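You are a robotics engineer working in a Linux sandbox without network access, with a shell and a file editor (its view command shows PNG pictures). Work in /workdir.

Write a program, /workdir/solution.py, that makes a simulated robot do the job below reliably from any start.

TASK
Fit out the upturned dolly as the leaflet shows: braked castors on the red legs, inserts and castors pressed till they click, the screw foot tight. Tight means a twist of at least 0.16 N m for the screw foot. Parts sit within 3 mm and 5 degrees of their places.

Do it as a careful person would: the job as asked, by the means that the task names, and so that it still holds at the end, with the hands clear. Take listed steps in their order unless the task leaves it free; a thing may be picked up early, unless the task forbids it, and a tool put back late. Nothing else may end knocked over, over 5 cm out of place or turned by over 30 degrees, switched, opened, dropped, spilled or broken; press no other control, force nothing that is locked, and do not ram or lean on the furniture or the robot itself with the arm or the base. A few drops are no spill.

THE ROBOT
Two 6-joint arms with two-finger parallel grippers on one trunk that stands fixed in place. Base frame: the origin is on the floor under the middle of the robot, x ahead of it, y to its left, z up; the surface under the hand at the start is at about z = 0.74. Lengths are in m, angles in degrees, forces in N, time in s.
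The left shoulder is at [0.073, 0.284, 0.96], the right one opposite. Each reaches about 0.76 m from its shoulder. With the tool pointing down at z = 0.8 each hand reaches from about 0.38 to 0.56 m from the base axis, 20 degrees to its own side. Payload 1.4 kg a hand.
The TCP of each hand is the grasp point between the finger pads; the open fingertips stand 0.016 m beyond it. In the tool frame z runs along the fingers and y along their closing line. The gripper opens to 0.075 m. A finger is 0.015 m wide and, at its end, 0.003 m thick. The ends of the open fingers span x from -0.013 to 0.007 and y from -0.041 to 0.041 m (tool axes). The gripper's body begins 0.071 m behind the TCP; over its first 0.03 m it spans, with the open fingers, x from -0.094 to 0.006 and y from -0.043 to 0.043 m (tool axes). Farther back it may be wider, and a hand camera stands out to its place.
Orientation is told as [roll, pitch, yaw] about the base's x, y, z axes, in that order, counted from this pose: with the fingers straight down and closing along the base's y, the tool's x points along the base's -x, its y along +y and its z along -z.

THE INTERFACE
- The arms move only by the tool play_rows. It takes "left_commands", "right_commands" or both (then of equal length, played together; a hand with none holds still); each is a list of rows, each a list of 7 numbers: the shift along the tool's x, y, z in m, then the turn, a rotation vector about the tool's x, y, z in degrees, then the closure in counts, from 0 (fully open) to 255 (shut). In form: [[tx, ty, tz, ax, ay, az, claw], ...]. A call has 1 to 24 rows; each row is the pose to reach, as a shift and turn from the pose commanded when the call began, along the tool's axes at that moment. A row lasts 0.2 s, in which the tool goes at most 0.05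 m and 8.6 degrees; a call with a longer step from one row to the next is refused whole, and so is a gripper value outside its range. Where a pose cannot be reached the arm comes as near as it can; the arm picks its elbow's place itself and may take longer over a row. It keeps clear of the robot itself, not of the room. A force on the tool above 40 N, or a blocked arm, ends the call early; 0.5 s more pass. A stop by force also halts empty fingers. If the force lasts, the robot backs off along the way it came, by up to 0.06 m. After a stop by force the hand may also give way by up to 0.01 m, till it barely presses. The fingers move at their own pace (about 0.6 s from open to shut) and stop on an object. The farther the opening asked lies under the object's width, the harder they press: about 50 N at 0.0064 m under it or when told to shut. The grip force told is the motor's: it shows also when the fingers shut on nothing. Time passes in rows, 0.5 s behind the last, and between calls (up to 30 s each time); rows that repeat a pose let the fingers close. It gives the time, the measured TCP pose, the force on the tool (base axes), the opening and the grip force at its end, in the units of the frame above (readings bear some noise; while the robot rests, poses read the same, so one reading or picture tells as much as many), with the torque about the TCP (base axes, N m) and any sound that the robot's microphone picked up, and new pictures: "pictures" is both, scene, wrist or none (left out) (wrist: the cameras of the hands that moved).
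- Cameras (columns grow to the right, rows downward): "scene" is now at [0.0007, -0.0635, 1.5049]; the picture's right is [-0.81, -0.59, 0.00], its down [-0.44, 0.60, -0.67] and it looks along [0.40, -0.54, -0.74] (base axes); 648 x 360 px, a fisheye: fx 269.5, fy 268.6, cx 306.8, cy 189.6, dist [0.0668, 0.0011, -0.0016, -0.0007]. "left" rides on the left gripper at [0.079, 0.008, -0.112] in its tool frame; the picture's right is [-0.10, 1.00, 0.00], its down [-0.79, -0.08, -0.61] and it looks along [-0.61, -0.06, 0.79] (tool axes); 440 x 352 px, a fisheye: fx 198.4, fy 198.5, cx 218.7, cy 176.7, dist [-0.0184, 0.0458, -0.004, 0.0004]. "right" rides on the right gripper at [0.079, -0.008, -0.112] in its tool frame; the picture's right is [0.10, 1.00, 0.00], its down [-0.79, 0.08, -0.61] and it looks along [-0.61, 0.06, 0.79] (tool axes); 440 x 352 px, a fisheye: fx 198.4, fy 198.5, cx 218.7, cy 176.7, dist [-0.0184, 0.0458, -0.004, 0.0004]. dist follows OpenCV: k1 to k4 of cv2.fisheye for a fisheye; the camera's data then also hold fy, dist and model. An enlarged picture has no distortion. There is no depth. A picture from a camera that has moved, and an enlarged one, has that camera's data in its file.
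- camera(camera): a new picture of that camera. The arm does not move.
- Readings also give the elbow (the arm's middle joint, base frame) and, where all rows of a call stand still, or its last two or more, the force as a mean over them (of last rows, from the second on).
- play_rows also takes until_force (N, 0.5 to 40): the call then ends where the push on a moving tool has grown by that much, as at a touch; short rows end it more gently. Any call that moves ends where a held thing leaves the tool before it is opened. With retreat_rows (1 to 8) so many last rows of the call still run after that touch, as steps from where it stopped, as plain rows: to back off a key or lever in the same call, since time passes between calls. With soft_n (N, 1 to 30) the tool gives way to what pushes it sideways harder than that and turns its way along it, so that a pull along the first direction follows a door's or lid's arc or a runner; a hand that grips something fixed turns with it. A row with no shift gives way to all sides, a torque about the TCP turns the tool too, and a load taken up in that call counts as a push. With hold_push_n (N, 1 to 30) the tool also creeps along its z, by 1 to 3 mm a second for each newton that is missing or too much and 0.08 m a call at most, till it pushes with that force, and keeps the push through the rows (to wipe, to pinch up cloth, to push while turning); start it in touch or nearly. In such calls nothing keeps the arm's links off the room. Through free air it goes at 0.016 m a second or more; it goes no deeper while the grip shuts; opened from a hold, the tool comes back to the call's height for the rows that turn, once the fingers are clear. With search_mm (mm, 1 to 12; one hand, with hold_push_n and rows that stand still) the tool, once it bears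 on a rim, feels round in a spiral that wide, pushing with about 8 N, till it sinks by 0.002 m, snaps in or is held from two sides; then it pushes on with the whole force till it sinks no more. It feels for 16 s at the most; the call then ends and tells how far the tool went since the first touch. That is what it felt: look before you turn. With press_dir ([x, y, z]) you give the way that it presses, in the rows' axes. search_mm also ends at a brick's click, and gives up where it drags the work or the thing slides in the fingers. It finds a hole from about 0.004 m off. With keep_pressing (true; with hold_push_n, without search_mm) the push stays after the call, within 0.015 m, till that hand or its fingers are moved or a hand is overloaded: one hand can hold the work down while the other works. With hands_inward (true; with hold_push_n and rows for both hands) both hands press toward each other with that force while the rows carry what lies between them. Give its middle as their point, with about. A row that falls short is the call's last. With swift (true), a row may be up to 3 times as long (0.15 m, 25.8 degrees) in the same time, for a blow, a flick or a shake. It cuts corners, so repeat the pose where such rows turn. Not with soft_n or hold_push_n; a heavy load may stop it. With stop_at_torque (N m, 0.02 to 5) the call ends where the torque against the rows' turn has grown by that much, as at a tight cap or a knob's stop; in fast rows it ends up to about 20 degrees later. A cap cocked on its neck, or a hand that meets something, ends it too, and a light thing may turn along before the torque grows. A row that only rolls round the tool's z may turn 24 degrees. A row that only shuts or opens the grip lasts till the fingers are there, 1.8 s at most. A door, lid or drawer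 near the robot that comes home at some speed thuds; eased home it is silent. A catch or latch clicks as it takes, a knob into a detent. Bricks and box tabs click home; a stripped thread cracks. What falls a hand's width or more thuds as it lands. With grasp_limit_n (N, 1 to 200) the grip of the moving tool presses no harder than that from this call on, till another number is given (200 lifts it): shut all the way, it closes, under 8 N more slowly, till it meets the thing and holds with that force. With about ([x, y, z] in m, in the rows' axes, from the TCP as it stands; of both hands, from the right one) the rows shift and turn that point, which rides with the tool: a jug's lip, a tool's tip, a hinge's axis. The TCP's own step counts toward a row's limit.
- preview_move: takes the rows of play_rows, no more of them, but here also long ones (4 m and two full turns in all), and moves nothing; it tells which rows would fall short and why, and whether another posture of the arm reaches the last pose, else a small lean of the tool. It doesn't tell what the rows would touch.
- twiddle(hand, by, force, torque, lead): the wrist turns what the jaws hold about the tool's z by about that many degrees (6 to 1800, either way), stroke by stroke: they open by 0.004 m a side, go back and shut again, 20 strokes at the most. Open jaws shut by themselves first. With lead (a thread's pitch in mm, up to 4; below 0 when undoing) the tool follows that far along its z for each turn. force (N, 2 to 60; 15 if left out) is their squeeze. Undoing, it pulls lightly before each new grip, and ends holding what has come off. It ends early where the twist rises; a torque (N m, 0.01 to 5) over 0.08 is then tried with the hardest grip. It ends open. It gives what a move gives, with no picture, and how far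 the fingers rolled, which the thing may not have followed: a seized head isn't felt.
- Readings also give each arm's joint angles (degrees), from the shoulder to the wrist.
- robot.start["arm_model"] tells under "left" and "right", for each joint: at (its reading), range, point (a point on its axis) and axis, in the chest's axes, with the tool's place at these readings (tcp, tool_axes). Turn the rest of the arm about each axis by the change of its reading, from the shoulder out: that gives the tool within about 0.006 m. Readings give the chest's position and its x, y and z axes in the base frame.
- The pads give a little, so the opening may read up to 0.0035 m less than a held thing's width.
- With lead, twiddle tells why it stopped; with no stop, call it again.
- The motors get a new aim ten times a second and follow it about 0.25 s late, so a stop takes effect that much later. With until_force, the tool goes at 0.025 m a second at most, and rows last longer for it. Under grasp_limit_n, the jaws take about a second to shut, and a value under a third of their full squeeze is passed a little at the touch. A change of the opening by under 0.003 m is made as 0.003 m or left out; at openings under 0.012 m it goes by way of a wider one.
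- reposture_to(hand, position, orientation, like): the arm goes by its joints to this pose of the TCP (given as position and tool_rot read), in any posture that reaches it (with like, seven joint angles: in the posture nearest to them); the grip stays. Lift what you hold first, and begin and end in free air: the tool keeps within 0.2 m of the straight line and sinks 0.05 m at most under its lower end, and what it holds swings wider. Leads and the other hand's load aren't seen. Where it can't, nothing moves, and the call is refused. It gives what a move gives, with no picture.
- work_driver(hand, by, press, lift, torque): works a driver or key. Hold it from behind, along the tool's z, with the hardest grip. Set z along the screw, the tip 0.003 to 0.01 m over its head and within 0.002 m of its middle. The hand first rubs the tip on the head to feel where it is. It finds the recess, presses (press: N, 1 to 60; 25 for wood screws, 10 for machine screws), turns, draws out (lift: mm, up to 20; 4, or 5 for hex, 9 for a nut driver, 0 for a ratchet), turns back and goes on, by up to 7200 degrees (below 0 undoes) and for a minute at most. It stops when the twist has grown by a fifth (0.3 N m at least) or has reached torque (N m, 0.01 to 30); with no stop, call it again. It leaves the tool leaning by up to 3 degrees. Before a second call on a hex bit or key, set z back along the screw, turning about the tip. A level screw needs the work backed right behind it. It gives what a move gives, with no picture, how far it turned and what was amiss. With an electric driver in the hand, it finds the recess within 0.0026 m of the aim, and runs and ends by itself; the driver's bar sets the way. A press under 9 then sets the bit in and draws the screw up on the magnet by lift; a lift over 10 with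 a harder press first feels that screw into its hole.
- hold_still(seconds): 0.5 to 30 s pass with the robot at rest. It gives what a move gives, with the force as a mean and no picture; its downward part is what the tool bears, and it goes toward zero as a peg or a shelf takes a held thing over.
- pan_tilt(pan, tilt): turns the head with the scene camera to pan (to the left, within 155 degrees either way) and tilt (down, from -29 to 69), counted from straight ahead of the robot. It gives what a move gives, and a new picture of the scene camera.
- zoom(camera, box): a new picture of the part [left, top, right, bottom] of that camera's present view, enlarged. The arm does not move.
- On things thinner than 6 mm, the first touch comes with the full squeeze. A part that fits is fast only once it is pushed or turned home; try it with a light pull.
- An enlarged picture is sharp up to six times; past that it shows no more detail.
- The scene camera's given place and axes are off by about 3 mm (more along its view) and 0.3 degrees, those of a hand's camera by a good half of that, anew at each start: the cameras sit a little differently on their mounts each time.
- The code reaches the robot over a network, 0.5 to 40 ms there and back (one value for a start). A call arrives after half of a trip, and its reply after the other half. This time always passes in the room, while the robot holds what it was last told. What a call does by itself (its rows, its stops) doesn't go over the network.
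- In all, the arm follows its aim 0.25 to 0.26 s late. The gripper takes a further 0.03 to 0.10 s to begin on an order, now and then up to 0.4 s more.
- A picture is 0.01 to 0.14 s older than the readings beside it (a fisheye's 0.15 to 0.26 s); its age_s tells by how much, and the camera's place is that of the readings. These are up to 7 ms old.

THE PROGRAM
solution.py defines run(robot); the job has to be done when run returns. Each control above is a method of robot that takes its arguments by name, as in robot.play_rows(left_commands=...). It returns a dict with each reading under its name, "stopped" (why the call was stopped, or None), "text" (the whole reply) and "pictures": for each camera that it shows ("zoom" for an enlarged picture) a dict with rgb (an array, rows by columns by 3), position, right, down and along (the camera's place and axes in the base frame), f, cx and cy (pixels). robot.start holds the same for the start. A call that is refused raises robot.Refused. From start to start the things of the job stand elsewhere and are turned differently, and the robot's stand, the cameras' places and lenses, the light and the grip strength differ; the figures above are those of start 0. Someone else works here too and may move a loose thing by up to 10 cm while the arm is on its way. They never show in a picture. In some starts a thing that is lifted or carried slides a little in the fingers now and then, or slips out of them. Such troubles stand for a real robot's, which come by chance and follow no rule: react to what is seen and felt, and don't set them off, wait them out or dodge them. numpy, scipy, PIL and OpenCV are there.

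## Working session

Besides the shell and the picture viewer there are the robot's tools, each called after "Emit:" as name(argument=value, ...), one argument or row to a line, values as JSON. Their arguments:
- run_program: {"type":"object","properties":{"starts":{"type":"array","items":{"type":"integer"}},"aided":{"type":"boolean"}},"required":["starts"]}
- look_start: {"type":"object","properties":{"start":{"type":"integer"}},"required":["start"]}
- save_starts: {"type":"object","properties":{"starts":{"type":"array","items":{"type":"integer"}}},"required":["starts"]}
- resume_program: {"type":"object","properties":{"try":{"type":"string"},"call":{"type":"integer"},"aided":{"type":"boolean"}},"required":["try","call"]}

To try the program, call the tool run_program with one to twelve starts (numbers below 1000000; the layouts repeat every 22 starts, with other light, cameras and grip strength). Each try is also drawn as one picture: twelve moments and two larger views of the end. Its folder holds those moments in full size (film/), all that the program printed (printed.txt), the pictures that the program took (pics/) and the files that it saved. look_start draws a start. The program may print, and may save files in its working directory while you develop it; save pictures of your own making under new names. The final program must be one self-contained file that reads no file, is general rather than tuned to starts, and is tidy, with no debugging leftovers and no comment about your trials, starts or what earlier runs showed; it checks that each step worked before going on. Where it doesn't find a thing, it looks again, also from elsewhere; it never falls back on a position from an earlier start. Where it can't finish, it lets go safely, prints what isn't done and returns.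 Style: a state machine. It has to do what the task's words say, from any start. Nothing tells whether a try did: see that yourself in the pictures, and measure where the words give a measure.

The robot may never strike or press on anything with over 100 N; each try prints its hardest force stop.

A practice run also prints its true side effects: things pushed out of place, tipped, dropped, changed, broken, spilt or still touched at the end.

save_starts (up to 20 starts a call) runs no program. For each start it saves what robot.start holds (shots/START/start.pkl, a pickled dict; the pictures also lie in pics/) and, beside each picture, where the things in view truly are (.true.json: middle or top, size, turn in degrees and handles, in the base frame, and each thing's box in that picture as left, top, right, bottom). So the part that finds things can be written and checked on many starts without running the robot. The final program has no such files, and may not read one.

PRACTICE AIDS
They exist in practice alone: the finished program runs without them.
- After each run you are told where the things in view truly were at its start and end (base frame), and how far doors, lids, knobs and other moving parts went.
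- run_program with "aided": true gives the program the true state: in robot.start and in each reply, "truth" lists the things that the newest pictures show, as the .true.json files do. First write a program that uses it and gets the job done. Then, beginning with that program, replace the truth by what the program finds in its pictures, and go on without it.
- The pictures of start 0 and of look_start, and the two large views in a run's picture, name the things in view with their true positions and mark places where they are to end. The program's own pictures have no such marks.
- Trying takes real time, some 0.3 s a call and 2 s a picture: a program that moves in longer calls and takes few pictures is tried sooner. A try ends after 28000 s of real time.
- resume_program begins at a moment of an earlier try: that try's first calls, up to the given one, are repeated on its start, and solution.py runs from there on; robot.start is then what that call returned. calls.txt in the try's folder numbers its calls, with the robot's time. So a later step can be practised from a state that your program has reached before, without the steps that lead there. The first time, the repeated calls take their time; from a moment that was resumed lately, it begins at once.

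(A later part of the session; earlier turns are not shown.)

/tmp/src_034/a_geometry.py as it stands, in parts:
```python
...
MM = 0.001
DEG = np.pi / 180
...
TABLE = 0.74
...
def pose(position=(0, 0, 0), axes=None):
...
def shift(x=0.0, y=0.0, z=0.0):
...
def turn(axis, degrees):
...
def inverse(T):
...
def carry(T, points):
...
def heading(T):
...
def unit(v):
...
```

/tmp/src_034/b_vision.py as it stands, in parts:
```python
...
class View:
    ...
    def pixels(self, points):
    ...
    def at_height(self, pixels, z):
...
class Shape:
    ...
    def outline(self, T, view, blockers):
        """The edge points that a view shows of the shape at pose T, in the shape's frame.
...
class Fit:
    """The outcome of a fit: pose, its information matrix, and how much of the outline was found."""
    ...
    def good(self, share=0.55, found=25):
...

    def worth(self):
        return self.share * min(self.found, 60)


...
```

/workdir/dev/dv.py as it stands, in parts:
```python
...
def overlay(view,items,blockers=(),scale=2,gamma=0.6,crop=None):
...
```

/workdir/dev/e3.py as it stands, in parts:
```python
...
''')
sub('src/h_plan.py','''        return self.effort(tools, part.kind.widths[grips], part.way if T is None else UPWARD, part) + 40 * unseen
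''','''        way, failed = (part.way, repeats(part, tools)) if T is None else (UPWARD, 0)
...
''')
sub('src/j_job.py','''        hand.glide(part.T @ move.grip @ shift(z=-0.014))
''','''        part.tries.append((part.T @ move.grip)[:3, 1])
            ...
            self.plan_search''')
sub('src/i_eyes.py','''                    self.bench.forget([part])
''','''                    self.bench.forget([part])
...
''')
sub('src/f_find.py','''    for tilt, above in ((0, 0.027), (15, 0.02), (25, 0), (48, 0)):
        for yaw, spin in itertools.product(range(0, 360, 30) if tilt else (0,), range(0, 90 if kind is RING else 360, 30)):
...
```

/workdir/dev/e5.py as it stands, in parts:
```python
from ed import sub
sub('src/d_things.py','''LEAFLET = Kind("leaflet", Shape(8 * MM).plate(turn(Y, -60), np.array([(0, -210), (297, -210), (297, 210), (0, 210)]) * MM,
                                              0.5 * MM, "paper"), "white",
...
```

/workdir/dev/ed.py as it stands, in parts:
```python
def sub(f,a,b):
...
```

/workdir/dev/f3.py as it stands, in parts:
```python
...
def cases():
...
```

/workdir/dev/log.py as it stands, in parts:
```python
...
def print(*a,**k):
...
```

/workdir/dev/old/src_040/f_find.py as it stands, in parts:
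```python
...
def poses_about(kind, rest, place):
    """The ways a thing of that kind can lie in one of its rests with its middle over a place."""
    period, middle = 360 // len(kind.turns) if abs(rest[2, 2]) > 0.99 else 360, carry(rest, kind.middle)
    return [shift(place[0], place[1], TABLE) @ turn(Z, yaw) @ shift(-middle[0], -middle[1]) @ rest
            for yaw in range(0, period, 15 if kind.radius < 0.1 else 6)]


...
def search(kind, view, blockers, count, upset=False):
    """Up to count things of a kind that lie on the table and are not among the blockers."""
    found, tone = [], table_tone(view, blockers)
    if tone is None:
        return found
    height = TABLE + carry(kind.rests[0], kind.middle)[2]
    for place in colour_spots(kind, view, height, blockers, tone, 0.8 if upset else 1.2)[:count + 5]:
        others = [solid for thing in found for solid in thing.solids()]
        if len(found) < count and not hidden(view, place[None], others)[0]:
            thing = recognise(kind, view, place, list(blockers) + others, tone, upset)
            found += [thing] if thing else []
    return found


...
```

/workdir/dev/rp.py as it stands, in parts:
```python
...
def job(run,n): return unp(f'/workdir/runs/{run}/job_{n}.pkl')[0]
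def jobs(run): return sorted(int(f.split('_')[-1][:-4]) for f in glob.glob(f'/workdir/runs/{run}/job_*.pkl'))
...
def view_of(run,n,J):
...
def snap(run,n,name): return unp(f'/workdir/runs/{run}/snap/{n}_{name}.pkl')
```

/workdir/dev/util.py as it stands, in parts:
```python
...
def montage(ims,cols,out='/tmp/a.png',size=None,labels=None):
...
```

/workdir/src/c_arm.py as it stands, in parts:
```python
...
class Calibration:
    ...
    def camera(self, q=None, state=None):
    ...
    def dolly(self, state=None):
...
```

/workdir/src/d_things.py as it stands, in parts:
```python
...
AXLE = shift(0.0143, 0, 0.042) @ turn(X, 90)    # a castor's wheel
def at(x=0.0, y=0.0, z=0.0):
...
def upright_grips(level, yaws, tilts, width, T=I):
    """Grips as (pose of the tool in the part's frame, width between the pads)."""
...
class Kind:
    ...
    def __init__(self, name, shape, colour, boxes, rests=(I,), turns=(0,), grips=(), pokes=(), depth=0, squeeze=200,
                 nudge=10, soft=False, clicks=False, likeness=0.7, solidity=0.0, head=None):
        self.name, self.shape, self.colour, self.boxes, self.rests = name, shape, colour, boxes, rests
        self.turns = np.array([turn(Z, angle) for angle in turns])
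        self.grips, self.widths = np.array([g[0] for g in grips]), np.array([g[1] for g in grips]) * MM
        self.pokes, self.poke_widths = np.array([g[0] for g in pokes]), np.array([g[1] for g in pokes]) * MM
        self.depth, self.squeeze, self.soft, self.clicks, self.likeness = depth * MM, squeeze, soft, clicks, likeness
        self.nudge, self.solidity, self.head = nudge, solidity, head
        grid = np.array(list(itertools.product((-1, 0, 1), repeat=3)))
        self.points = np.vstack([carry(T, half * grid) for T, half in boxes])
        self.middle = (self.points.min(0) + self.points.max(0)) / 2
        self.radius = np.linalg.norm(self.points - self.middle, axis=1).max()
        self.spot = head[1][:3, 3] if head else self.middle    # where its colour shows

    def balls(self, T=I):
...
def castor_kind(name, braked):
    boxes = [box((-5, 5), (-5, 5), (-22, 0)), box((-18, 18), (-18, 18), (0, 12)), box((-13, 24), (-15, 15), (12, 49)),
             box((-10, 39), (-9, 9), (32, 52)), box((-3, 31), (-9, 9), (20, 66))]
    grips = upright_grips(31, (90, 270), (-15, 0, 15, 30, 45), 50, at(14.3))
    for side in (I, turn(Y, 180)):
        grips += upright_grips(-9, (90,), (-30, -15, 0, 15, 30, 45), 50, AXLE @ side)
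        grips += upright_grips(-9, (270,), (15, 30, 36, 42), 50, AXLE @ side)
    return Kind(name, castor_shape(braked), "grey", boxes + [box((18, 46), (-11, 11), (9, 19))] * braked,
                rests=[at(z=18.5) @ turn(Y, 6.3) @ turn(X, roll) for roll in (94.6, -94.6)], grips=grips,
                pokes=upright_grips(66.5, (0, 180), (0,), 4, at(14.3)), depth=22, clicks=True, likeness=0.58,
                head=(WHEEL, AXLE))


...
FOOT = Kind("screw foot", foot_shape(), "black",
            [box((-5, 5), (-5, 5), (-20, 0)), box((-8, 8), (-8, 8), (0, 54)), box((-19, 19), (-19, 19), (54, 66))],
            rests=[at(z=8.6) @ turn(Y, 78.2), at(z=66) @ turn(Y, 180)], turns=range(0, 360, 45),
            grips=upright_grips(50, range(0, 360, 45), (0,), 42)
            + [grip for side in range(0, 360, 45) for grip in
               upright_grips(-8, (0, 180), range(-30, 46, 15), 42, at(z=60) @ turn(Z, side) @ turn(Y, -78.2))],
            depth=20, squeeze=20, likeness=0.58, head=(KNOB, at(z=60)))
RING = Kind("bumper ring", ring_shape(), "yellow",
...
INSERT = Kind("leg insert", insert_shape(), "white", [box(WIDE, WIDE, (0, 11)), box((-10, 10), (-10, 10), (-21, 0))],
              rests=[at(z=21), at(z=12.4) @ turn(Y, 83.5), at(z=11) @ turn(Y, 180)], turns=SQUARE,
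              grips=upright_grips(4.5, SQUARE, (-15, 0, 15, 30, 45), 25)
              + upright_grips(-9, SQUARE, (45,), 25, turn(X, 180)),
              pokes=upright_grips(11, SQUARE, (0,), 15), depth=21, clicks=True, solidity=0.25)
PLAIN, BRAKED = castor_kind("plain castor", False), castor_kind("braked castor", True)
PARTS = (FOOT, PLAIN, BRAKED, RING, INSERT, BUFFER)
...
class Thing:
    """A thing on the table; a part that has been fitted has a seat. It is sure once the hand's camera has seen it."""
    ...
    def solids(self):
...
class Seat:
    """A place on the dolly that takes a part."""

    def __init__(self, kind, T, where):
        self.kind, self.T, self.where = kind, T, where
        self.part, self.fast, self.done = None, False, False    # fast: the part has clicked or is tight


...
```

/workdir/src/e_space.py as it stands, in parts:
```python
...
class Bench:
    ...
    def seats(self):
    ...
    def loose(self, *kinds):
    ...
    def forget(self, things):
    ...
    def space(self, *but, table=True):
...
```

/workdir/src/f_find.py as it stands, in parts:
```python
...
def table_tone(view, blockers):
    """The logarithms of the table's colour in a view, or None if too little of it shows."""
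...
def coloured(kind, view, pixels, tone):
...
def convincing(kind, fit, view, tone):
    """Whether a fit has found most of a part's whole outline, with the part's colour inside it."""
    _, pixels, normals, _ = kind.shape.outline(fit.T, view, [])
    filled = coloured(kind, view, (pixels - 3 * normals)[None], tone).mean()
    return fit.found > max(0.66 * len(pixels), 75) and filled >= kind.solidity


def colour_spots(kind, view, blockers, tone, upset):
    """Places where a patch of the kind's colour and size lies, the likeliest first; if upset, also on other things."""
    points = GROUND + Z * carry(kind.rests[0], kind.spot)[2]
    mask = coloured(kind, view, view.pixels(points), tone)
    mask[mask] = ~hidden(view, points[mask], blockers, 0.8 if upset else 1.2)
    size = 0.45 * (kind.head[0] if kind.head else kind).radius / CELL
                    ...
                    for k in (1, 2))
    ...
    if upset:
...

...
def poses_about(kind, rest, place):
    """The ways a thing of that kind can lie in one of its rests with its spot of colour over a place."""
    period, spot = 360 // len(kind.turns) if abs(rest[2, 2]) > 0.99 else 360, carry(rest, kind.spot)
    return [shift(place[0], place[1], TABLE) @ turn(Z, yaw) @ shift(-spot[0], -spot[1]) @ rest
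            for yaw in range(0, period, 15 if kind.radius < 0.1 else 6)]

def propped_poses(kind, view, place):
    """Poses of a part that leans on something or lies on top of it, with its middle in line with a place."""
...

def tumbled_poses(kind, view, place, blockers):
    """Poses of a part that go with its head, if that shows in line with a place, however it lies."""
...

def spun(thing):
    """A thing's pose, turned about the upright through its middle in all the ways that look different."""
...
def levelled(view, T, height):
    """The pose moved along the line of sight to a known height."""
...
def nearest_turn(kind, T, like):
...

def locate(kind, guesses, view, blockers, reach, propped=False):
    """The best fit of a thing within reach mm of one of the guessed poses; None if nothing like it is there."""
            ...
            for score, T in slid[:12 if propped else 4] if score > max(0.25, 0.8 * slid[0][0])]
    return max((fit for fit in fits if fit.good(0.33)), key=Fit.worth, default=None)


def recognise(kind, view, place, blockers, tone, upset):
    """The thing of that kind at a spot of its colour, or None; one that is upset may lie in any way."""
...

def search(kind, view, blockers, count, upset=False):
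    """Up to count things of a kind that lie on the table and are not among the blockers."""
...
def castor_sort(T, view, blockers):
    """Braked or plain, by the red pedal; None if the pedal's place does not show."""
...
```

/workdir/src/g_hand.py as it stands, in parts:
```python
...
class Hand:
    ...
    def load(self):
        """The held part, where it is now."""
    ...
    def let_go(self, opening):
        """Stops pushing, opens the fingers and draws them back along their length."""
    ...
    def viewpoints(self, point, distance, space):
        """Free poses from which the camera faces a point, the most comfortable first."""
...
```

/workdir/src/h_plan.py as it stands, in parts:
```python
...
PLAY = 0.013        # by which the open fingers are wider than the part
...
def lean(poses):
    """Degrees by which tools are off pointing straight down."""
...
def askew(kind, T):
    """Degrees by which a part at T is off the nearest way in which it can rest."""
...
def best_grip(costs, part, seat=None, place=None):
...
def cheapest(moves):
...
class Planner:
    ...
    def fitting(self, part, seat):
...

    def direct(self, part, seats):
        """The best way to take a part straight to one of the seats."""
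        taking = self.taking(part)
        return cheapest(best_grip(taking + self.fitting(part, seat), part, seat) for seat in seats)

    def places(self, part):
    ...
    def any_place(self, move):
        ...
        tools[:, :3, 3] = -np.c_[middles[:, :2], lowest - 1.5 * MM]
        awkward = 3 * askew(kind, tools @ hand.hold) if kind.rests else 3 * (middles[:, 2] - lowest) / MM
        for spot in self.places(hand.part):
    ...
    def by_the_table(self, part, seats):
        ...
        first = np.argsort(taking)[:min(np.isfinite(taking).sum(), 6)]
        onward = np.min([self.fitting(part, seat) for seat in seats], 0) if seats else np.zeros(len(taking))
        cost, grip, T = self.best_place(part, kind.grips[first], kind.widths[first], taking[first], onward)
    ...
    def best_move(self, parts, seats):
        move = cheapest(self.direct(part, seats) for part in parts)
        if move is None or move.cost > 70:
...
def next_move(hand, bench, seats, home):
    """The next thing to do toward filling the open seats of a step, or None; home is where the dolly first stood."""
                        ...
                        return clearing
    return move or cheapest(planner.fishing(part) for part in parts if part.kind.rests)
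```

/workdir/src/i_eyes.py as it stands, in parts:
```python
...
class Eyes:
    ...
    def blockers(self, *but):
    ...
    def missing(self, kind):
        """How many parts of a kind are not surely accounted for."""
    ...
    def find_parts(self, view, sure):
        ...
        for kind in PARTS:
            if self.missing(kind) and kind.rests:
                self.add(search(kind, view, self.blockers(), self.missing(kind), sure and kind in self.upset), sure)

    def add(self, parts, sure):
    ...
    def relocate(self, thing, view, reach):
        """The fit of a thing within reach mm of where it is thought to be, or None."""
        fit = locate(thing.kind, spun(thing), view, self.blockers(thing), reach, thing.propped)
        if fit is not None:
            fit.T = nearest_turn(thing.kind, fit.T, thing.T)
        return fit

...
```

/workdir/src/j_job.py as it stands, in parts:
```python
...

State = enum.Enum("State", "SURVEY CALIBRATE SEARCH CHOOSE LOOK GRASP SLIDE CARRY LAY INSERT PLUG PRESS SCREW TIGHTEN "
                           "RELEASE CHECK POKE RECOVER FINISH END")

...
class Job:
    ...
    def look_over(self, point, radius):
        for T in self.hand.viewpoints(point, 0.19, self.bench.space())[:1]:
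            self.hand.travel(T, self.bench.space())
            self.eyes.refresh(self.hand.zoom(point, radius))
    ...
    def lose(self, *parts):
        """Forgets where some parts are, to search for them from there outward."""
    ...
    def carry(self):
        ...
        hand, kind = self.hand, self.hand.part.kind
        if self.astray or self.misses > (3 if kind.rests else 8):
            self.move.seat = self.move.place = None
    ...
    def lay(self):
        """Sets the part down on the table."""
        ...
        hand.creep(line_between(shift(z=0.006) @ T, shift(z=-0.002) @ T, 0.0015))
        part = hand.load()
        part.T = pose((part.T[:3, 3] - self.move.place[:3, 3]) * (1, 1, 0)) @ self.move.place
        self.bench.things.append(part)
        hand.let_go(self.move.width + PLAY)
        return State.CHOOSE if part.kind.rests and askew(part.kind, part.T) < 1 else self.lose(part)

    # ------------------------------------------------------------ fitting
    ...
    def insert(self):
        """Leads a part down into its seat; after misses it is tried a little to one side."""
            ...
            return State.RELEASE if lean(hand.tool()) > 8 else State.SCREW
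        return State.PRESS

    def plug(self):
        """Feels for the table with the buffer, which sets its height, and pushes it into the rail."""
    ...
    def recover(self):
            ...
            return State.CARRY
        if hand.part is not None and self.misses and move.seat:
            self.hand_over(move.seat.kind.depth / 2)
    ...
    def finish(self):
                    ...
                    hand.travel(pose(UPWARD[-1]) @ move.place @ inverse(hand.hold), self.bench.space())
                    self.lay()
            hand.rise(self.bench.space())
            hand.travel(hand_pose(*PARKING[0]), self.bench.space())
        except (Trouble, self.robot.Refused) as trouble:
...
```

```bash
cd /workdir/dev; (timeout 560 python f4.py 0 24 /tmp/a.png f > /tmp/o1.txt &  timeout 560 python f4.py 24 48 /tmp/b.png f > /tmp/o2.txt; wait); cat /tmp/o1.txt /tmp/o2.txt | cut -c1-250; python -c "
from PIL import Image
a,b=Image.open('/tmp/a.png'),Image.open('/tmp/b.png'); c=Image.new('RGB',(a.width,a.height+b.height)); c.paste(a,(0,0)); c.paste(b,(0,a.height)); c.save('/tmp/c.png')"
```

```text
0 15 screw 0P:106/0.67/0.67 f1.00 | 5P:103/0.53/0.52 f0.22 32s
0 16 screw 0P:114/0.93/0.93 f1.00 16s
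13 15 screw  15s
13 16 screw  18s
2 15 screw 0b:156/0.79/0.79 f0.52 | 0P:91/0.73/0.74 f0.91 20s
2 16 screw 0b:134/0.75/0.75 f0.60 23s
3 14 screw 0P:101/0.65/0.65 f1.00 24s
3 15 screw  18s
5 14 screw  14s
5 15 screw  17s
8 15 screw 0b:142/0.72/0.72 f0.55 19s
8 16 screw 0b:149/0.84/0.84 f0.65 | 0P:124/0.78/0.78 f0.90 21s
```

View /tmp/c.png

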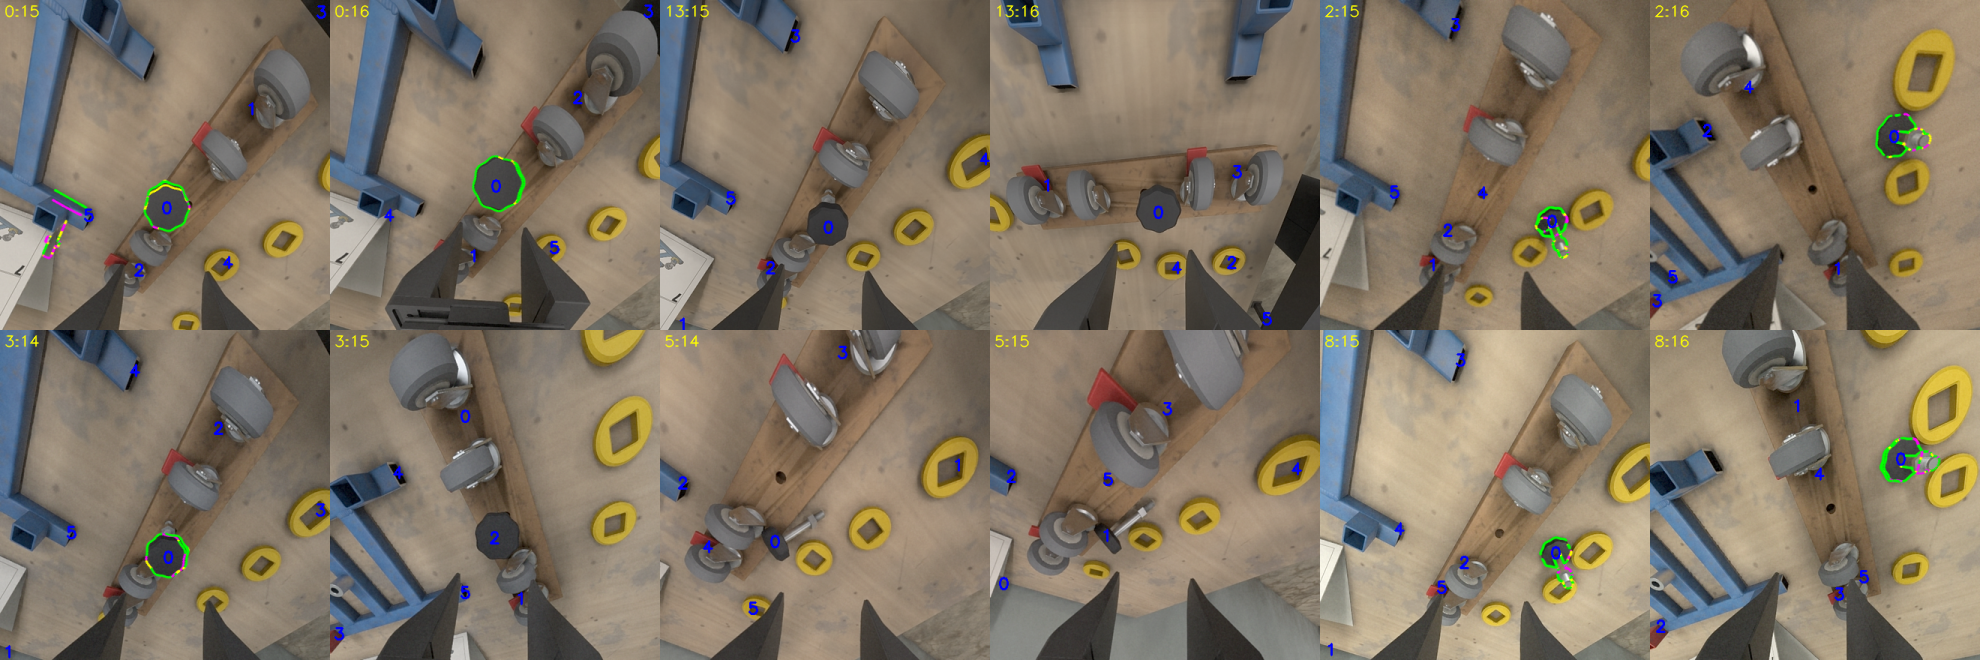

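```bash
cd /workdir; cat > /tmp/e4.py <<'EOF'
import sys; sys.path.insert(0,'/workdir/dev')
from ed import sub
D='src/d_things.py'; F='src/f_find.py'
sub(D,'''        self.spot = head[1][:3, 3] if head else self.middle    # where its colour shows
''','')
sub(F,'carry(kind.rests[0], kind.spot)[2]','carry(kind.rests[0], kind.middle)[2]')
sub(F,'''with its spot of colour over a place."""
    period, spot = 360 // len(kind.turns) if abs(rest[2, 2]) > 0.99 else 360, carry(rest, kind.spot)
    return [shift(place[0], place[1], TABLE) @ turn(Z, yaw) @ shift(-spot[0], -spot[1]) @ rest
''','''with its middle over a place."""
    period, middle = 360 // len(kind.turns) if abs(rest[2, 2]) > 0.99 else 360, carry(rest, kind.middle)
    return [shift(place[0], place[1], TABLE) @ turn(Z, yaw) @ shift(-middle[0], -middle[1]) @ rest
''')
s=open('/workdir/'+F).read()
a=s.index('def tumbled_poses'); b=s.index('def spun(')
s=s[:a]+s[b:]
a=s.index('def recognise('); b=s.index('def search(')
s=s[:a]+'''def locate_by_head(kind, place, view, blockers):
    """The best fit of a part whose head shows in line with a place, however it lies; None if there is none."""
    head, T = kind.head
    guesses = [pose(view.at_height(view.pixels(place), TABLE + height)) @ turn(Z, yaw) @ turn(Y, tilt)
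               for height in (0.015, 0.04, 0.07, 0.1) for tilt in range(0, 91, 18)
               for yaw in np.arange(0, 360 if tilt < 90 else 180, 18 / max(np.sin(tilt * DEG), 0.05))]
    fit = locate(head, guesses, view, blockers, 16, True)
    if fit is None or not fit.good(0.5):
        return None
    sight = unit(carry(inverse(fit.T), view.camera[:3, 3]))
    guesses = [fit.T @ turn(sight, mirror) @ turn(X, side) @ turn(Z, spin) @ inverse(T) for mirror in (0, 180)
               for side in (0, 180) for spin in range(0, 360 // len(kind.turns), 12)]
    return locate(kind, [T for T in guesses if carry(T, kind.points)[:, 2].min() > TABLE - 0.02], view, blockers, 4, True)


def recognise(kind, view, place, blockers, tone, upset):
    """The thing of that kind at a spot of its colour, or None; one that is upset may lie in any way."""
    reach, finds = min(0.55 * kind.radius / MM, 70), []
    for rest in [None] if kind.head else [*kind.rests, None] if upset else kind.rests[:1]:
        guesses = propped_poses(kind, view, place) if rest is None else poses_about(kind, rest, place)
        fit = locate_by_head(kind, place, view, blockers) if kind.head else locate(kind, guesses, view, blockers, reach, rest is None)
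        if fit and fit.good(kind.likeness) and (kind not in PARTS or convincing(kind, fit, view, tone)):
            thing = Thing(kind, fit.T if rest is None else levelled(view, fit.T, TABLE + rest[2, 3]))
            thing.propped = rest is None
            finds.append((fit.share - 0.08 * thing.propped, thing))
    return max(finds, key=lambda find: find[0])[1] if finds else None


'''+s[b:]
open('/workdir/'+F,'w').write(s)
EOF
python /tmp/e4.py; dev/build.sh; sed -n 1,45p src/b_vision.py | grep -n -A12 "TINTS" | head -24; grep -n -A6 "^def turn" src/a_geometry.py; cat > dev/f4.py <<'EOF'
from f3 import *
ims=[];labs=[]
for run,n in list(cases())[int(sys.argv[1]):int(sys.argv[2])]:
    J,(kind,v)=snap(run,n,'fall'); bl=J.eyes.blockers(); tone=table_tone(v,bl); t=time.time()
    if tone is None or (kind is FOOT)!=(sys.argv[4]=='f'): continue
    spots=colour_spots(kind,v,bl,tone,True)[:int(sys.argv[5])]; items=[]; out=[]
    for k,p in enumerate(spots):
            f=locate_by_head(kind,p,v,bl)
            if f is None: continue
            _,px,nm,_=kind.shape.outline(f.T,v,[]); whole=f.found/len(px); fill=coloured(kind,v,(px-3*nm)[None],tone).mean()
            if whole>.4 and f.found>75:
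                out.append('%d:%d/%.2f/%.2f f%.2f up %s z %.0f'%(k,f.found,f.share,whole,fill,f.T[:3,2].round(2),(carry(f.T,kind.head[1][:3,3])[2]-TABLE)*1e3)); items.append((kind.shape,f.T))
    print(run[9:],n,kind.name[:5],' | '.join(out),'%.0fs'%(time.time()-t),flush=True)
    im=overlay(v,items,bl,scale=1,gamma=.7)
    if kind is FOOT:
        c=np.clip(np.int32(v.pixels(spots[0])),130,np.array(im.shape[1::-1])-130); im=im[c[1]-130:c[1]+130,c[0]-130:c[0]+130]
    ims.append(im); labs.append('%s:%d'%(run[9:],n))
montage(ims,6,size=330,labels=labs,out=sys.argv[3])
EOF
cat > /tmp/ab.py <<'EOF'
from PIL import Image
a,b=Image.open('/tmp/a.png'),Image.open('/tmp/b.png'); c=Image.new('RGB',(max(a.width,b.width),a.height+b.height)); c.paste(a,(0,0)); c.paste(b,(0,a.height)); c.save('/tmp/c.png')
EOF
cd dev; (timeout 560 python f4.py 0 24 /tmp/a.png f 3 > /tmp/o1.txt &  timeout 560 python f4.py 24 48 /tmp/b.png f 3 > /tmp/o2.txt; wait); cat /tmp/o1.txt /tmp/o2.txt | cut -c1-250; python /tmp/ab.py
```

```text
2324 solution.py
32:def turn(axis, degrees):
33-    return pose(axes=cv2.Rodrigues(np.asarray(axis, float) * degrees * DEG)[0])
34-
35-
36-def inverse(T):
37-    return pose(-T[:3, :3].T @ T[:3, 3], T[:3, :3].T)
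38-
0 15 screw 0:98/0.74/0.65 f1.00 up [-0.5  -0.24  0.83] z 110 16s
0 16 screw 1:116/0.77/0.78 f1.00 up [-0.33  0.16  0.93] z 109 17s
13 15 screw 0:105/0.68/0.68 f1.00 up [-0.15 -0.46  0.88] z 106 | 1:78/0.79/0.79 f0.39 up [-0.49  0.   -0.87] z 9 16s
13 16 screw 0:116/0.67/0.67 f0.85 up [0.03 0.13 0.99] z 109 11s
2 15 screw 0:145/0.72/0.72 f0.49 up [-0.04 -0.06 -1.  ] z 9 13s
2 16 screw 0:99/0.52/0.52 f0.54 up [-0.17 -0.02 -0.99] z 9 15s
3 14 screw 0:142/0.87/0.82 f0.79 up [-0.01 -0.01  1.  ] z 108 14s
3 15 screw  15s
5 14 screw  15s
5 15 screw 1:120/0.56/0.47 f0.58 up [ 0.51 -0.47  0.72] z 37 17s
8 15 screw 0:146/0.74/0.74 f0.55 up [-0.    0.01 -1.  ] z 9 | 1:83/0.78/1.30 f0.42 up [-0.49  0.01 -0.87] z 95 15s
8 16 screw 0:89/0.71/0.71 f0.87 up [ 0.24  0.19 -0.95] z 13 15s
```

View /tmp/c.png

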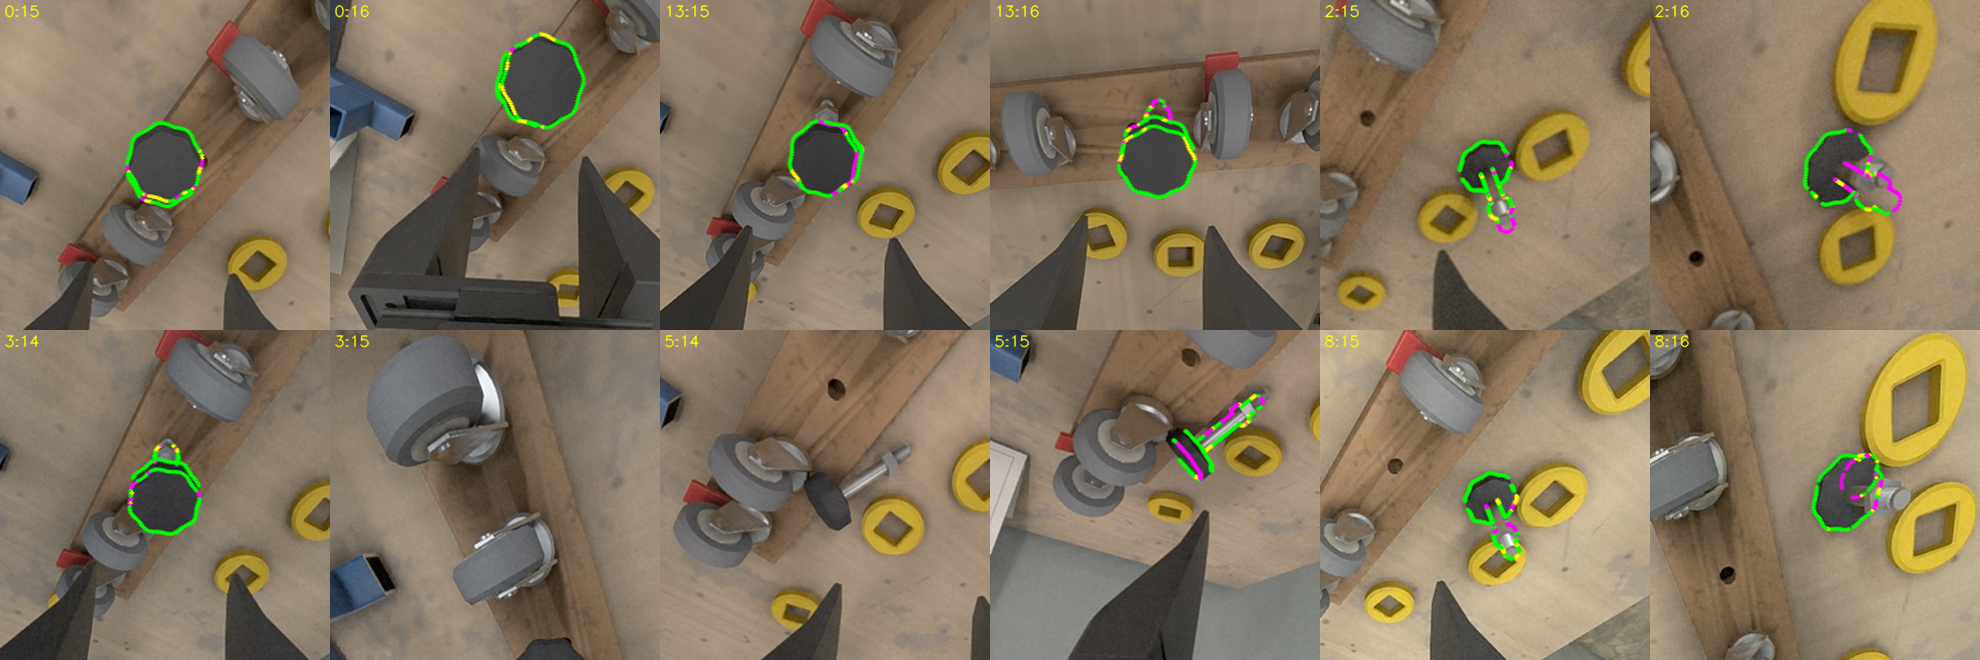

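```bash
cd /workdir; cat > /tmp/e5.py <<'EOF'
import sys; sys.path.insert(0,'/workdir/dev')
from ed import sub
D='src/d_things.py'; F='src/f_find.py'; B='src/b_vision.py'
sub(B,'''    def worth(self):
        return self.share * min(self.found, 60)''','''    def worth(self, enough=60):
        return self.share * min(self.found, enough)''')
sub(F,'''    return max((fit for fit in fits if fit.good(0.33)), key=Fit.worth, default=None)''',
'''    enough = 300 if propped and kind.head else 60
    return max((fit for fit in fits if fit.good(0.33)), key=lambda fit: fit.worth(enough), default=None)''')
sub(F,'''    guesses = [fit.T @ turn(sight, mirror) @ turn(X, side) @ turn(Z, spin) @ inverse(T) for mirror in (0, 180)
               for side in (0, 180) for spin in range(0, 360 // len(kind.turns), 12)]
    return locate(kind, [T for T in guesses if carry(T, kind.points)[:, 2].min() > TABLE - 0.02], view, blockers, 4, True)
''','''    free = [fit.T @ turn(sight, mirror) @ turn(X, side) @ turn(Z, spin) @ inverse(T) for mirror in (0, 180)
            for side in (0, 180) for spin in range(0, 360 // len(kind.turns), 12)]
    level = [pose(fit.T[:3, 3]) @ turn(Z, yaw) @ pose(axes=rest[:3, :3]) @ pose(-T[:3, 3])
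             for rest in (I, *kind.rests) for yaw in range(0, 360, 15)]
    fits = [locate(kind, [T for T in guesses if carry(T, kind.points)[:, 2].min() > TABLE - 0.02], view, blockers, 4, True)
            for guesses in (free, level)]
    return max(filter(None, fits), key=lambda fit: fit.worth(300), default=None)
''')
EOF
python /tmp/e5.py; dev/build.sh; grep -n -B1 -A9 '"steel"' src/b_vision.py | head -30; cd dev; (timeout 560 python f4.py 0 24 /tmp/a.png f 3 > /tmp/o1.txt &  timeout 560 python f4.py 24 48 /tmp/b.png f 3 > /tmp/o2.txt; wait); cat /tmp/o1.txt /tmp/o2.txt | cut -c1-250; python /tmp/ab.py
```

```text
2329 solution.py
76-         "light": (0.2, 0.2, 0.2, 0), "wood": (1.5, -0.6, -1.1, 0), "paper": (-0.3, 0.2, 0.9, 0),
77:         "steel": (0, 0, 0, 0.4), None: (0, 0, 0, 0)}
78-
79-
80-class Solid:
81-    """A convex body, less an optional convex hole."""
82-
83-    def __init__(self, corners, tint=None, hole=None, grow=0.0):
84-        self.corners, self.tint, self.hole, self.grow = np.asarray(corners, float), tint, hole, grow
85-        self.planes = np.unique(ConvexHull(self.corners).equations.round(6), axis=0)
86-
0 15 screw 0:105/0.73/0.70 f1.00 up [-0.42 -0.34  0.84] z 109 23s
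0 16 screw 1:119/0.91/0.91 f1.00 up [0.07 0.14 0.99] z 108 25s
13 15 screw 0:154/0.87/0.87 f0.79 up [-0.01 -0.01  1.  ] z 109 | 1:82/0.77/0.77 f0.36 up [-0.49  0.   -0.87] z 9 19s
13 16 screw 0:117/0.67/0.67 f0.84 up [0.03 0.13 0.99] z 109 19s
2 15 screw 0:160/0.80/0.80 f0.51 up [ 0.    0.02 -1.  ] z 6 16s
2 16 screw 0:142/0.81/0.81 f0.62 up [ 0.01  0.02 -1.  ] z 10 14s
3 14 screw 0:144/0.87/0.83 f0.80 up [-0.01 -0.01  1.  ] z 108 12s
3 15 screw  11s
5 14 screw 0:96/0.52/0.46 f0.48 up [ 0.95 -0.32  0.06] z 19 12s
5 15 screw 0:125/0.53/0.53 f0.06 up [-0.06 -1.    0.03] z 91 | 1:120/0.56/0.47 f0.58 up [ 0.51 -0.47  0.72] z 37 17s
8 15 screw 0:146/0.74/0.74 f0.55 up [-0.    0.01 -1.  ] z 9 | 1:90/0.77/1.27 f0.41 up [-0.49  0.01 -0.87] z 93 20s
8 16 screw 0:147/0.84/0.83 f0.65 up [ 0.01  0.02 -1.  ] z 10 11s
```

```bash
cd /workdir; cat > /tmp/e6.py <<'EOF'
import sys; sys.path.insert(0,'/workdir/dev')
from ed import sub
D='src/d_things.py'; F='src/f_find.py'; H='src/h_plan.py'; E='src/i_eyes.py'; J='src/j_job.py'
s=open('/workdir/'+F).read()
a=s.index('def locate_by_head('); b=s.index('def search(')
s=s[:a]+'''def locate_by_head(kind, places, view, blockers):
    """The best fit of a part whose head is near one of the places, however it lies; None if there is none."""
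    head, T = kind.head
    guesses = [pose(place) @ turn(Z, yaw) @ turn(Y, tilt) for place in places for tilt in range(0, 91, 18)
               for yaw in np.arange(0, 360 if tilt < 90 else 180, 18 / max(np.sin(tilt * DEG), 0.05))]
    fit = locate(head, guesses, view, blockers, 16, True)
    if fit is None or not fit.good(0.5):
        return None
    sight = unit(carry(inverse(fit.T), view.camera[:3, 3]))
    free = [fit.T @ turn(sight, mirror) @ turn(X, side) @ turn(Z, spin) @ inverse(T) for mirror in (0, 180)
            for side in (0, 180) for spin in range(0, 360 // len(kind.turns), 12)]
    level = [pose(fit.T[:3, 3]) @ turn(Z, yaw) @ pose(axes=rest[:3, :3]) @ pose(-T[:3, 3])
             for rest in (I, *kind.rests) for yaw in range(0, 360, 15)]
    possible = [[T for T in guesses if carry(T, kind.points)[:, 2].min() > TABLE - 0.02] for guesses in (free, level)]
    return fullest(locate(kind, guesses, view, blockers, 4, True) for guesses in possible)


def recognise(kind, view, place, blockers, tone, upset):
    """The thing of that kind at a spot of its colour, or None; one that is upset may lie in any way."""
    reach, fits = min(0.55 * kind.radius / MM, 70), []
    if kind.head:
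        places = [view.at_height(view.pixels(place), TABLE + height) for height in (0.015, 0.04, 0.07, 0.1)]
        fits.append((locate_by_head(kind, places, view, blockers), None))
    else:
        fits += [(locate(kind, poses_about(kind, rest, place), view, blockers, reach), rest)
                 for rest in (kind.rests if upset else kind.rests[:1])]
        if upset:
            fits.append((locate(kind, propped_poses(kind, view, place), view, blockers, reach, True), None))
    fits = [(fit, rest) for fit, rest in fits
            if fit and fit.good(kind.likeness) and (kind not in PARTS or convincing(kind, fit, view, tone))]
    if not fits:
        return None
    fit, rest = max(fits, key=lambda entry: entry[0].share - 0.08 * (entry[1] is None))
    thing = Thing(kind, fit.T if rest is None else levelled(view, fit.T, TABLE + rest[2, 3]))
    thing.propped = rest is None
    return None if kind is PLAIN and castor_sort(fit.T, view, blockers) is BRAKED else thing


'''+s[b:]
open('/workdir/'+F,'w').write(s)
sub(F,'''    enough = 300 if propped and kind.head else 60
    return max((fit for fit in fits if fit.good(0.33)), key=lambda fit: fit.worth(enough), default=None)
''','''    fits = [fit for fit in fits if fit.good(0.33)]
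    return fullest(fits) if propped and kind.head else max(fits, key=Fit.worth, default=None)
''')
sub(F,'''def locate(kind, guesses''','''def fullest(fits):
    """The fit that has found the most of its outline, in number and in share."""
    return max(filter(None, fits), key=lambda fit: fit.found * fit.share, default=None)


def locate(kind, guesses''')
sub('src/b_vision.py','''    def worth(self, enough=60):
        return self.share * min(self.found, enough)''','''    def worth(self):
        return self.share * min(self.found, 60)''')
sub(F,'''    return fit.found > max(0.66 * len(pixels), 75) and filled >= kind.solidity''',
'''    needed = max(0.45 * len(pixels), 95) if kind is FOOT else np.clip(0.66 * len(pixels), 75, 200)
    return fit.found > needed and filled >= kind.solidity''')
sub(D,'depth=20, squeeze=20, likeness=0.58, head','depth=20, squeeze=20, likeness=0.5, solidity=0.4, head')
sub(D,'''        grips += upright_grips(-9, (90,), (-30, -15, 0, 15, 30, 45), 50, AXLE @ side)
        grips += upright_grips(-9, (270,), (15, 30, 36, 42), 50, AXLE @ side)
''','''        grips += upright_grips(-7, (90,), (-30, -15, 0, 15, 30, 45), 50, AXLE @ side)
        grips += upright_grips(-7, (270,), (15, 30, 36, 42), 50, AXLE @ side)
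    for angle in (-135, -90, -60, -45, 45, 60, 90):
        grips += upright_grips(-6, (0, 180), (0,), 28, at(14.3, 0, 42) @ turn(Y, angle))
''')
sub(D,'''    """A place on the dolly that takes a part."""

    def __init__(self, kind, T, where):''','''    """A place on the dolly that takes a part; one that has no name is only a stand for it."""

    def __init__(self, kind, T, where=None):''')
# planner
sub(H,'''    def direct(self, part, seats):
        """The best way to take a part straight to one of the seats."""
        taking = self.taking(part)
        return cheapest(best_grip(taking + self.fitting(part, seat), part, seat) for seat in seats)
''','''    def goals(self, part, seats):
        """The seats with the cost of each grip there; a fallen castor can also be stood in one, to be taken anew."""
        goals = [(seat, self.fitting(part, seat)) for seat in seats]
        if part.kind in (PLAIN, BRAKED) and part.T[2, 2] < 0.9:
            for (seat, cost), yaw in itertools.product(list(goals), range(30, 360, 30)):
                stand = Seat(part.kind, seat.T @ turn(Z, yaw))
                later = (self.taking(part, self.bench.dolly.T @ stand.T) + cost).min()
                goals.append((stand, self.fitting(part, stand) + later + 40))
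        return goals

    def direct(self, part, seats):
        """The best way to take a part straight to one of the seats."""
        taking = self.taking(part)
        return cheapest(best_grip(taking + cost, part, seat) for seat, cost in self.goals(part, seats))
''')
sub(H,'''np.min([self.fitting(part, seat) for seat in seats], 0) if seats''','''np.min([cost for _, cost in self.goals(part, seats)], 0) if seats''')
sub(H,'''3 * askew(kind, tools @ hand.hold) if kind.rests else 3 * (middles[:, 2] - lowest) / MM''','''3 * askew(kind, tools @ hand.hold)''')
sub(H,'''for part in parts if part.kind.rests)''','''for part in parts)''')
# eyes
sub(E,'''            if self.missing(kind) and kind.rests:
                self.add(search(kind, view, self.blockers(), self.missing(kind), sure and kind in self.upset), sure)
''','''            upset = sure and kind in self.upset
            if self.missing(kind) and (upset or not kind.head):
                self.add(search(kind, view, self.blockers(), self.missing(kind), upset), sure)
''')
sub(E,'''        fit = locate(thing.kind, spun(thing), view, self.blockers(thing), reach, thing.propped)
        if fit is not None:
            fit.T = nearest_turn(thing.kind, fit.T, thing.T)
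''','''        kind, blockers = thing.kind, self.blockers(thing)
        fit = locate(kind, spun(thing), view, blockers, reach, thing.propped)
        if thing.propped and kind.head:
            fit = fullest([fit, locate_by_head(kind, [(thing.T @ kind.head[1])[:3, 3]], view, blockers)])
        if fit is not None:
            fit.T = nearest_turn(kind, fit.T, thing.T)
''')
# job
sub(J,'''"SURVEY CALIBRATE SEARCH CHOOSE LOOK GRASP SLIDE CARRY LAY INSERT PLUG PRESS SCREW TIGHTEN "
                           "RELEASE CHECK''','''"SURVEY CALIBRATE SEARCH CHOOSE LOOK GRASP SLIDE CARRY LAY LEAVE INSERT PLUG PRESS SCREW "
                           "TIGHTEN RELEASE CHECK''')
sub(J,'''        for T in self.hand.viewpoints(point, 0.19, self.bench.space())[:1]:
''','''        poses = self.hand.viewpoints(point, 0.19, self.bench.space())
        for T in (self.hand.chance.permutation(poses[:40]) if self.surveys > 1 else poses)[:1]:
''')
sub(J,'(3 if kind.rests else 8)','(8 if kind.head else 3)')
sub(J,'''        part = hand.load()
        part.T = pose((part.T[:3, 3] - self.move.place[:3, 3]) * (1, 1, 0)) @ self.move.place
        self.bench.things.append(part)
        hand.let_go(self.move.width + PLAY)
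        return State.CHOOSE if part.kind.rests and askew(part.kind, part.T) < 1 else self.lose(part)
''','''        return State.LEAVE

    def leave(self):
        """Lets go of a part on the table or in a stand; one that is bound to topple has to be found anew."""
        part, move = self.hand.load(), self.move
        part.T = pose((part.T[:3, 3] - move.place[:3, 3]) * (1, 1, 0)) @ move.place
        self.bench.things.append(part)
        self.hand.let_go(move.width + PLAY)
        return State.CHOOSE if move.seat or askew(part.kind, part.T) < 1 else self.lose(part)
''')
sub(J,'''        return State.PRESS

''','''        return State.PRESS if self.move.seat.where else State.LEAVE

''')
sub(J,'''and self.misses and move.seat:''','''and self.misses and move.seat in self.bench.seats():''')
sub(J,'''                    self.lay()
''','''                    self.lay()
                    self.leave()
''')
EOF
python /tmp/e6.py; dev/build.sh; python dev/lint.py; cat > /tmp/t.py <<'EOF'
import sys; sys.path.insert(0,'/workdir/dev')
from rp import *
for run,ns in (('040_start22',(108,109,110)),('040_start24',(116,117,118))):
    print(run,[f for f in sorted(os.listdir('/workdir/runs/%s/snap'%run)) if int(f.split('_')[0]) in ns], jobs(run)[-3:])
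EOF
python /tmp/t.py; grep -n "Image\|scale\|def " dev/dv.py | head
```

```text
2363 solution.py
once: ['check', 'choose', 'grasp', 'plug', 'poke', 'press', 'recover', 'release', 'survey', 'tighten']
undefined: ['trouble']
attr never read set()
040_start22 ['108_relocate.pkl', '109_relocate.pkl'] [600, 630, 790]
040_start24 [] [648, 676, 840]
5:def overlay(view,items,blockers=(),scale=2,gamma=0.6,crop=None):
7:    im=cv2.resize(im,None,fx=scale,fy=scale,interpolation=cv2.INTER_CUBIC)
14:            cv2.circle(im,tuple(np.int32(((u+.5)*scale-.5)*16)),16,c,-1,cv2.LINE_AA,4)
15:    if crop: im=im[int(crop[1]*scale):int(crop[3]*scale),int(crop[0]*scale):int(crop[2]*scale)]
18:def fit_dims(build,P,free,obs,reaches=(3,2,1.5,1,.7,.7),verbose=True,sig=5):
47:def gripper0(T,w,grow=2*MM):
56:def readT(r,side='right'):
```

```bash
cd /workdir; cat > dev/f5.py <<'EOF'
from rp import *
run,jn,ns,kind=(('040_start22',630,(108,109,110),PLAIN),('040_start24',676,(116,117,118),BRAKED))[int(sys.argv[1])]
ims=[]
for n in ns:
    J=job(run,jn); J.bench.forget(J.bench.loose(kind)); v,hs=view_of(run,n,J); bl=hs+J.bench.solids(); t=time.time()
    found=search(kind,v,bl,1,True); print(run,n,[(f.T[:3,3].round(3),f.T[2,:3].round(2)) for f in found],'%.0fs'%(time.time()-t),flush=True)
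    ims.append(overlay(v,[(kind.shape,f.T) for f in found],bl,scale=1,gamma=.7))
    if found:
        J.bench.things+=found; seats=[s for s in J.bench.seats() if s.kind is kind and not s.done]; t=time.time()
        m=next_move(J.hand,J.bench,seats,J.home)
        print('   ',m and (round(m.cost),m.seat and (m.seat.where,round(heading(m.seat.T))),None if m.place is None else m.place[:3,3].round(2),'lean %.0f'%lean(m.part.T@m.grip),m.width),'%.0fs'%(time.time()-t))
montage(ims,3,size=520,out=sys.argv[2])
EOF
cd dev; (python f5.py 0 /tmp/a.png > /tmp/o1.txt 2>&1 &  python f5.py 1 /tmp/b.png > /tmp/o2.txt 2>&1; wait); cat /tmp/o1.txt /tmp/o2.txt | cut -c1-250; python /tmp/ab.py
```

```text
040_start22 108 [] 20s
040_start22 109 [] 28s
040_start22 110 [] 42s
040_start24 116 [] 58s
040_start24 117 [] 23s
040_start24 118 [(array([ 0.576, -0.05 ,  0.759]), array([-0.18,  0.98, -0.02]))] 25s
    (284, None, None, 'lean 30', np.float64(0.062)) 1s
```

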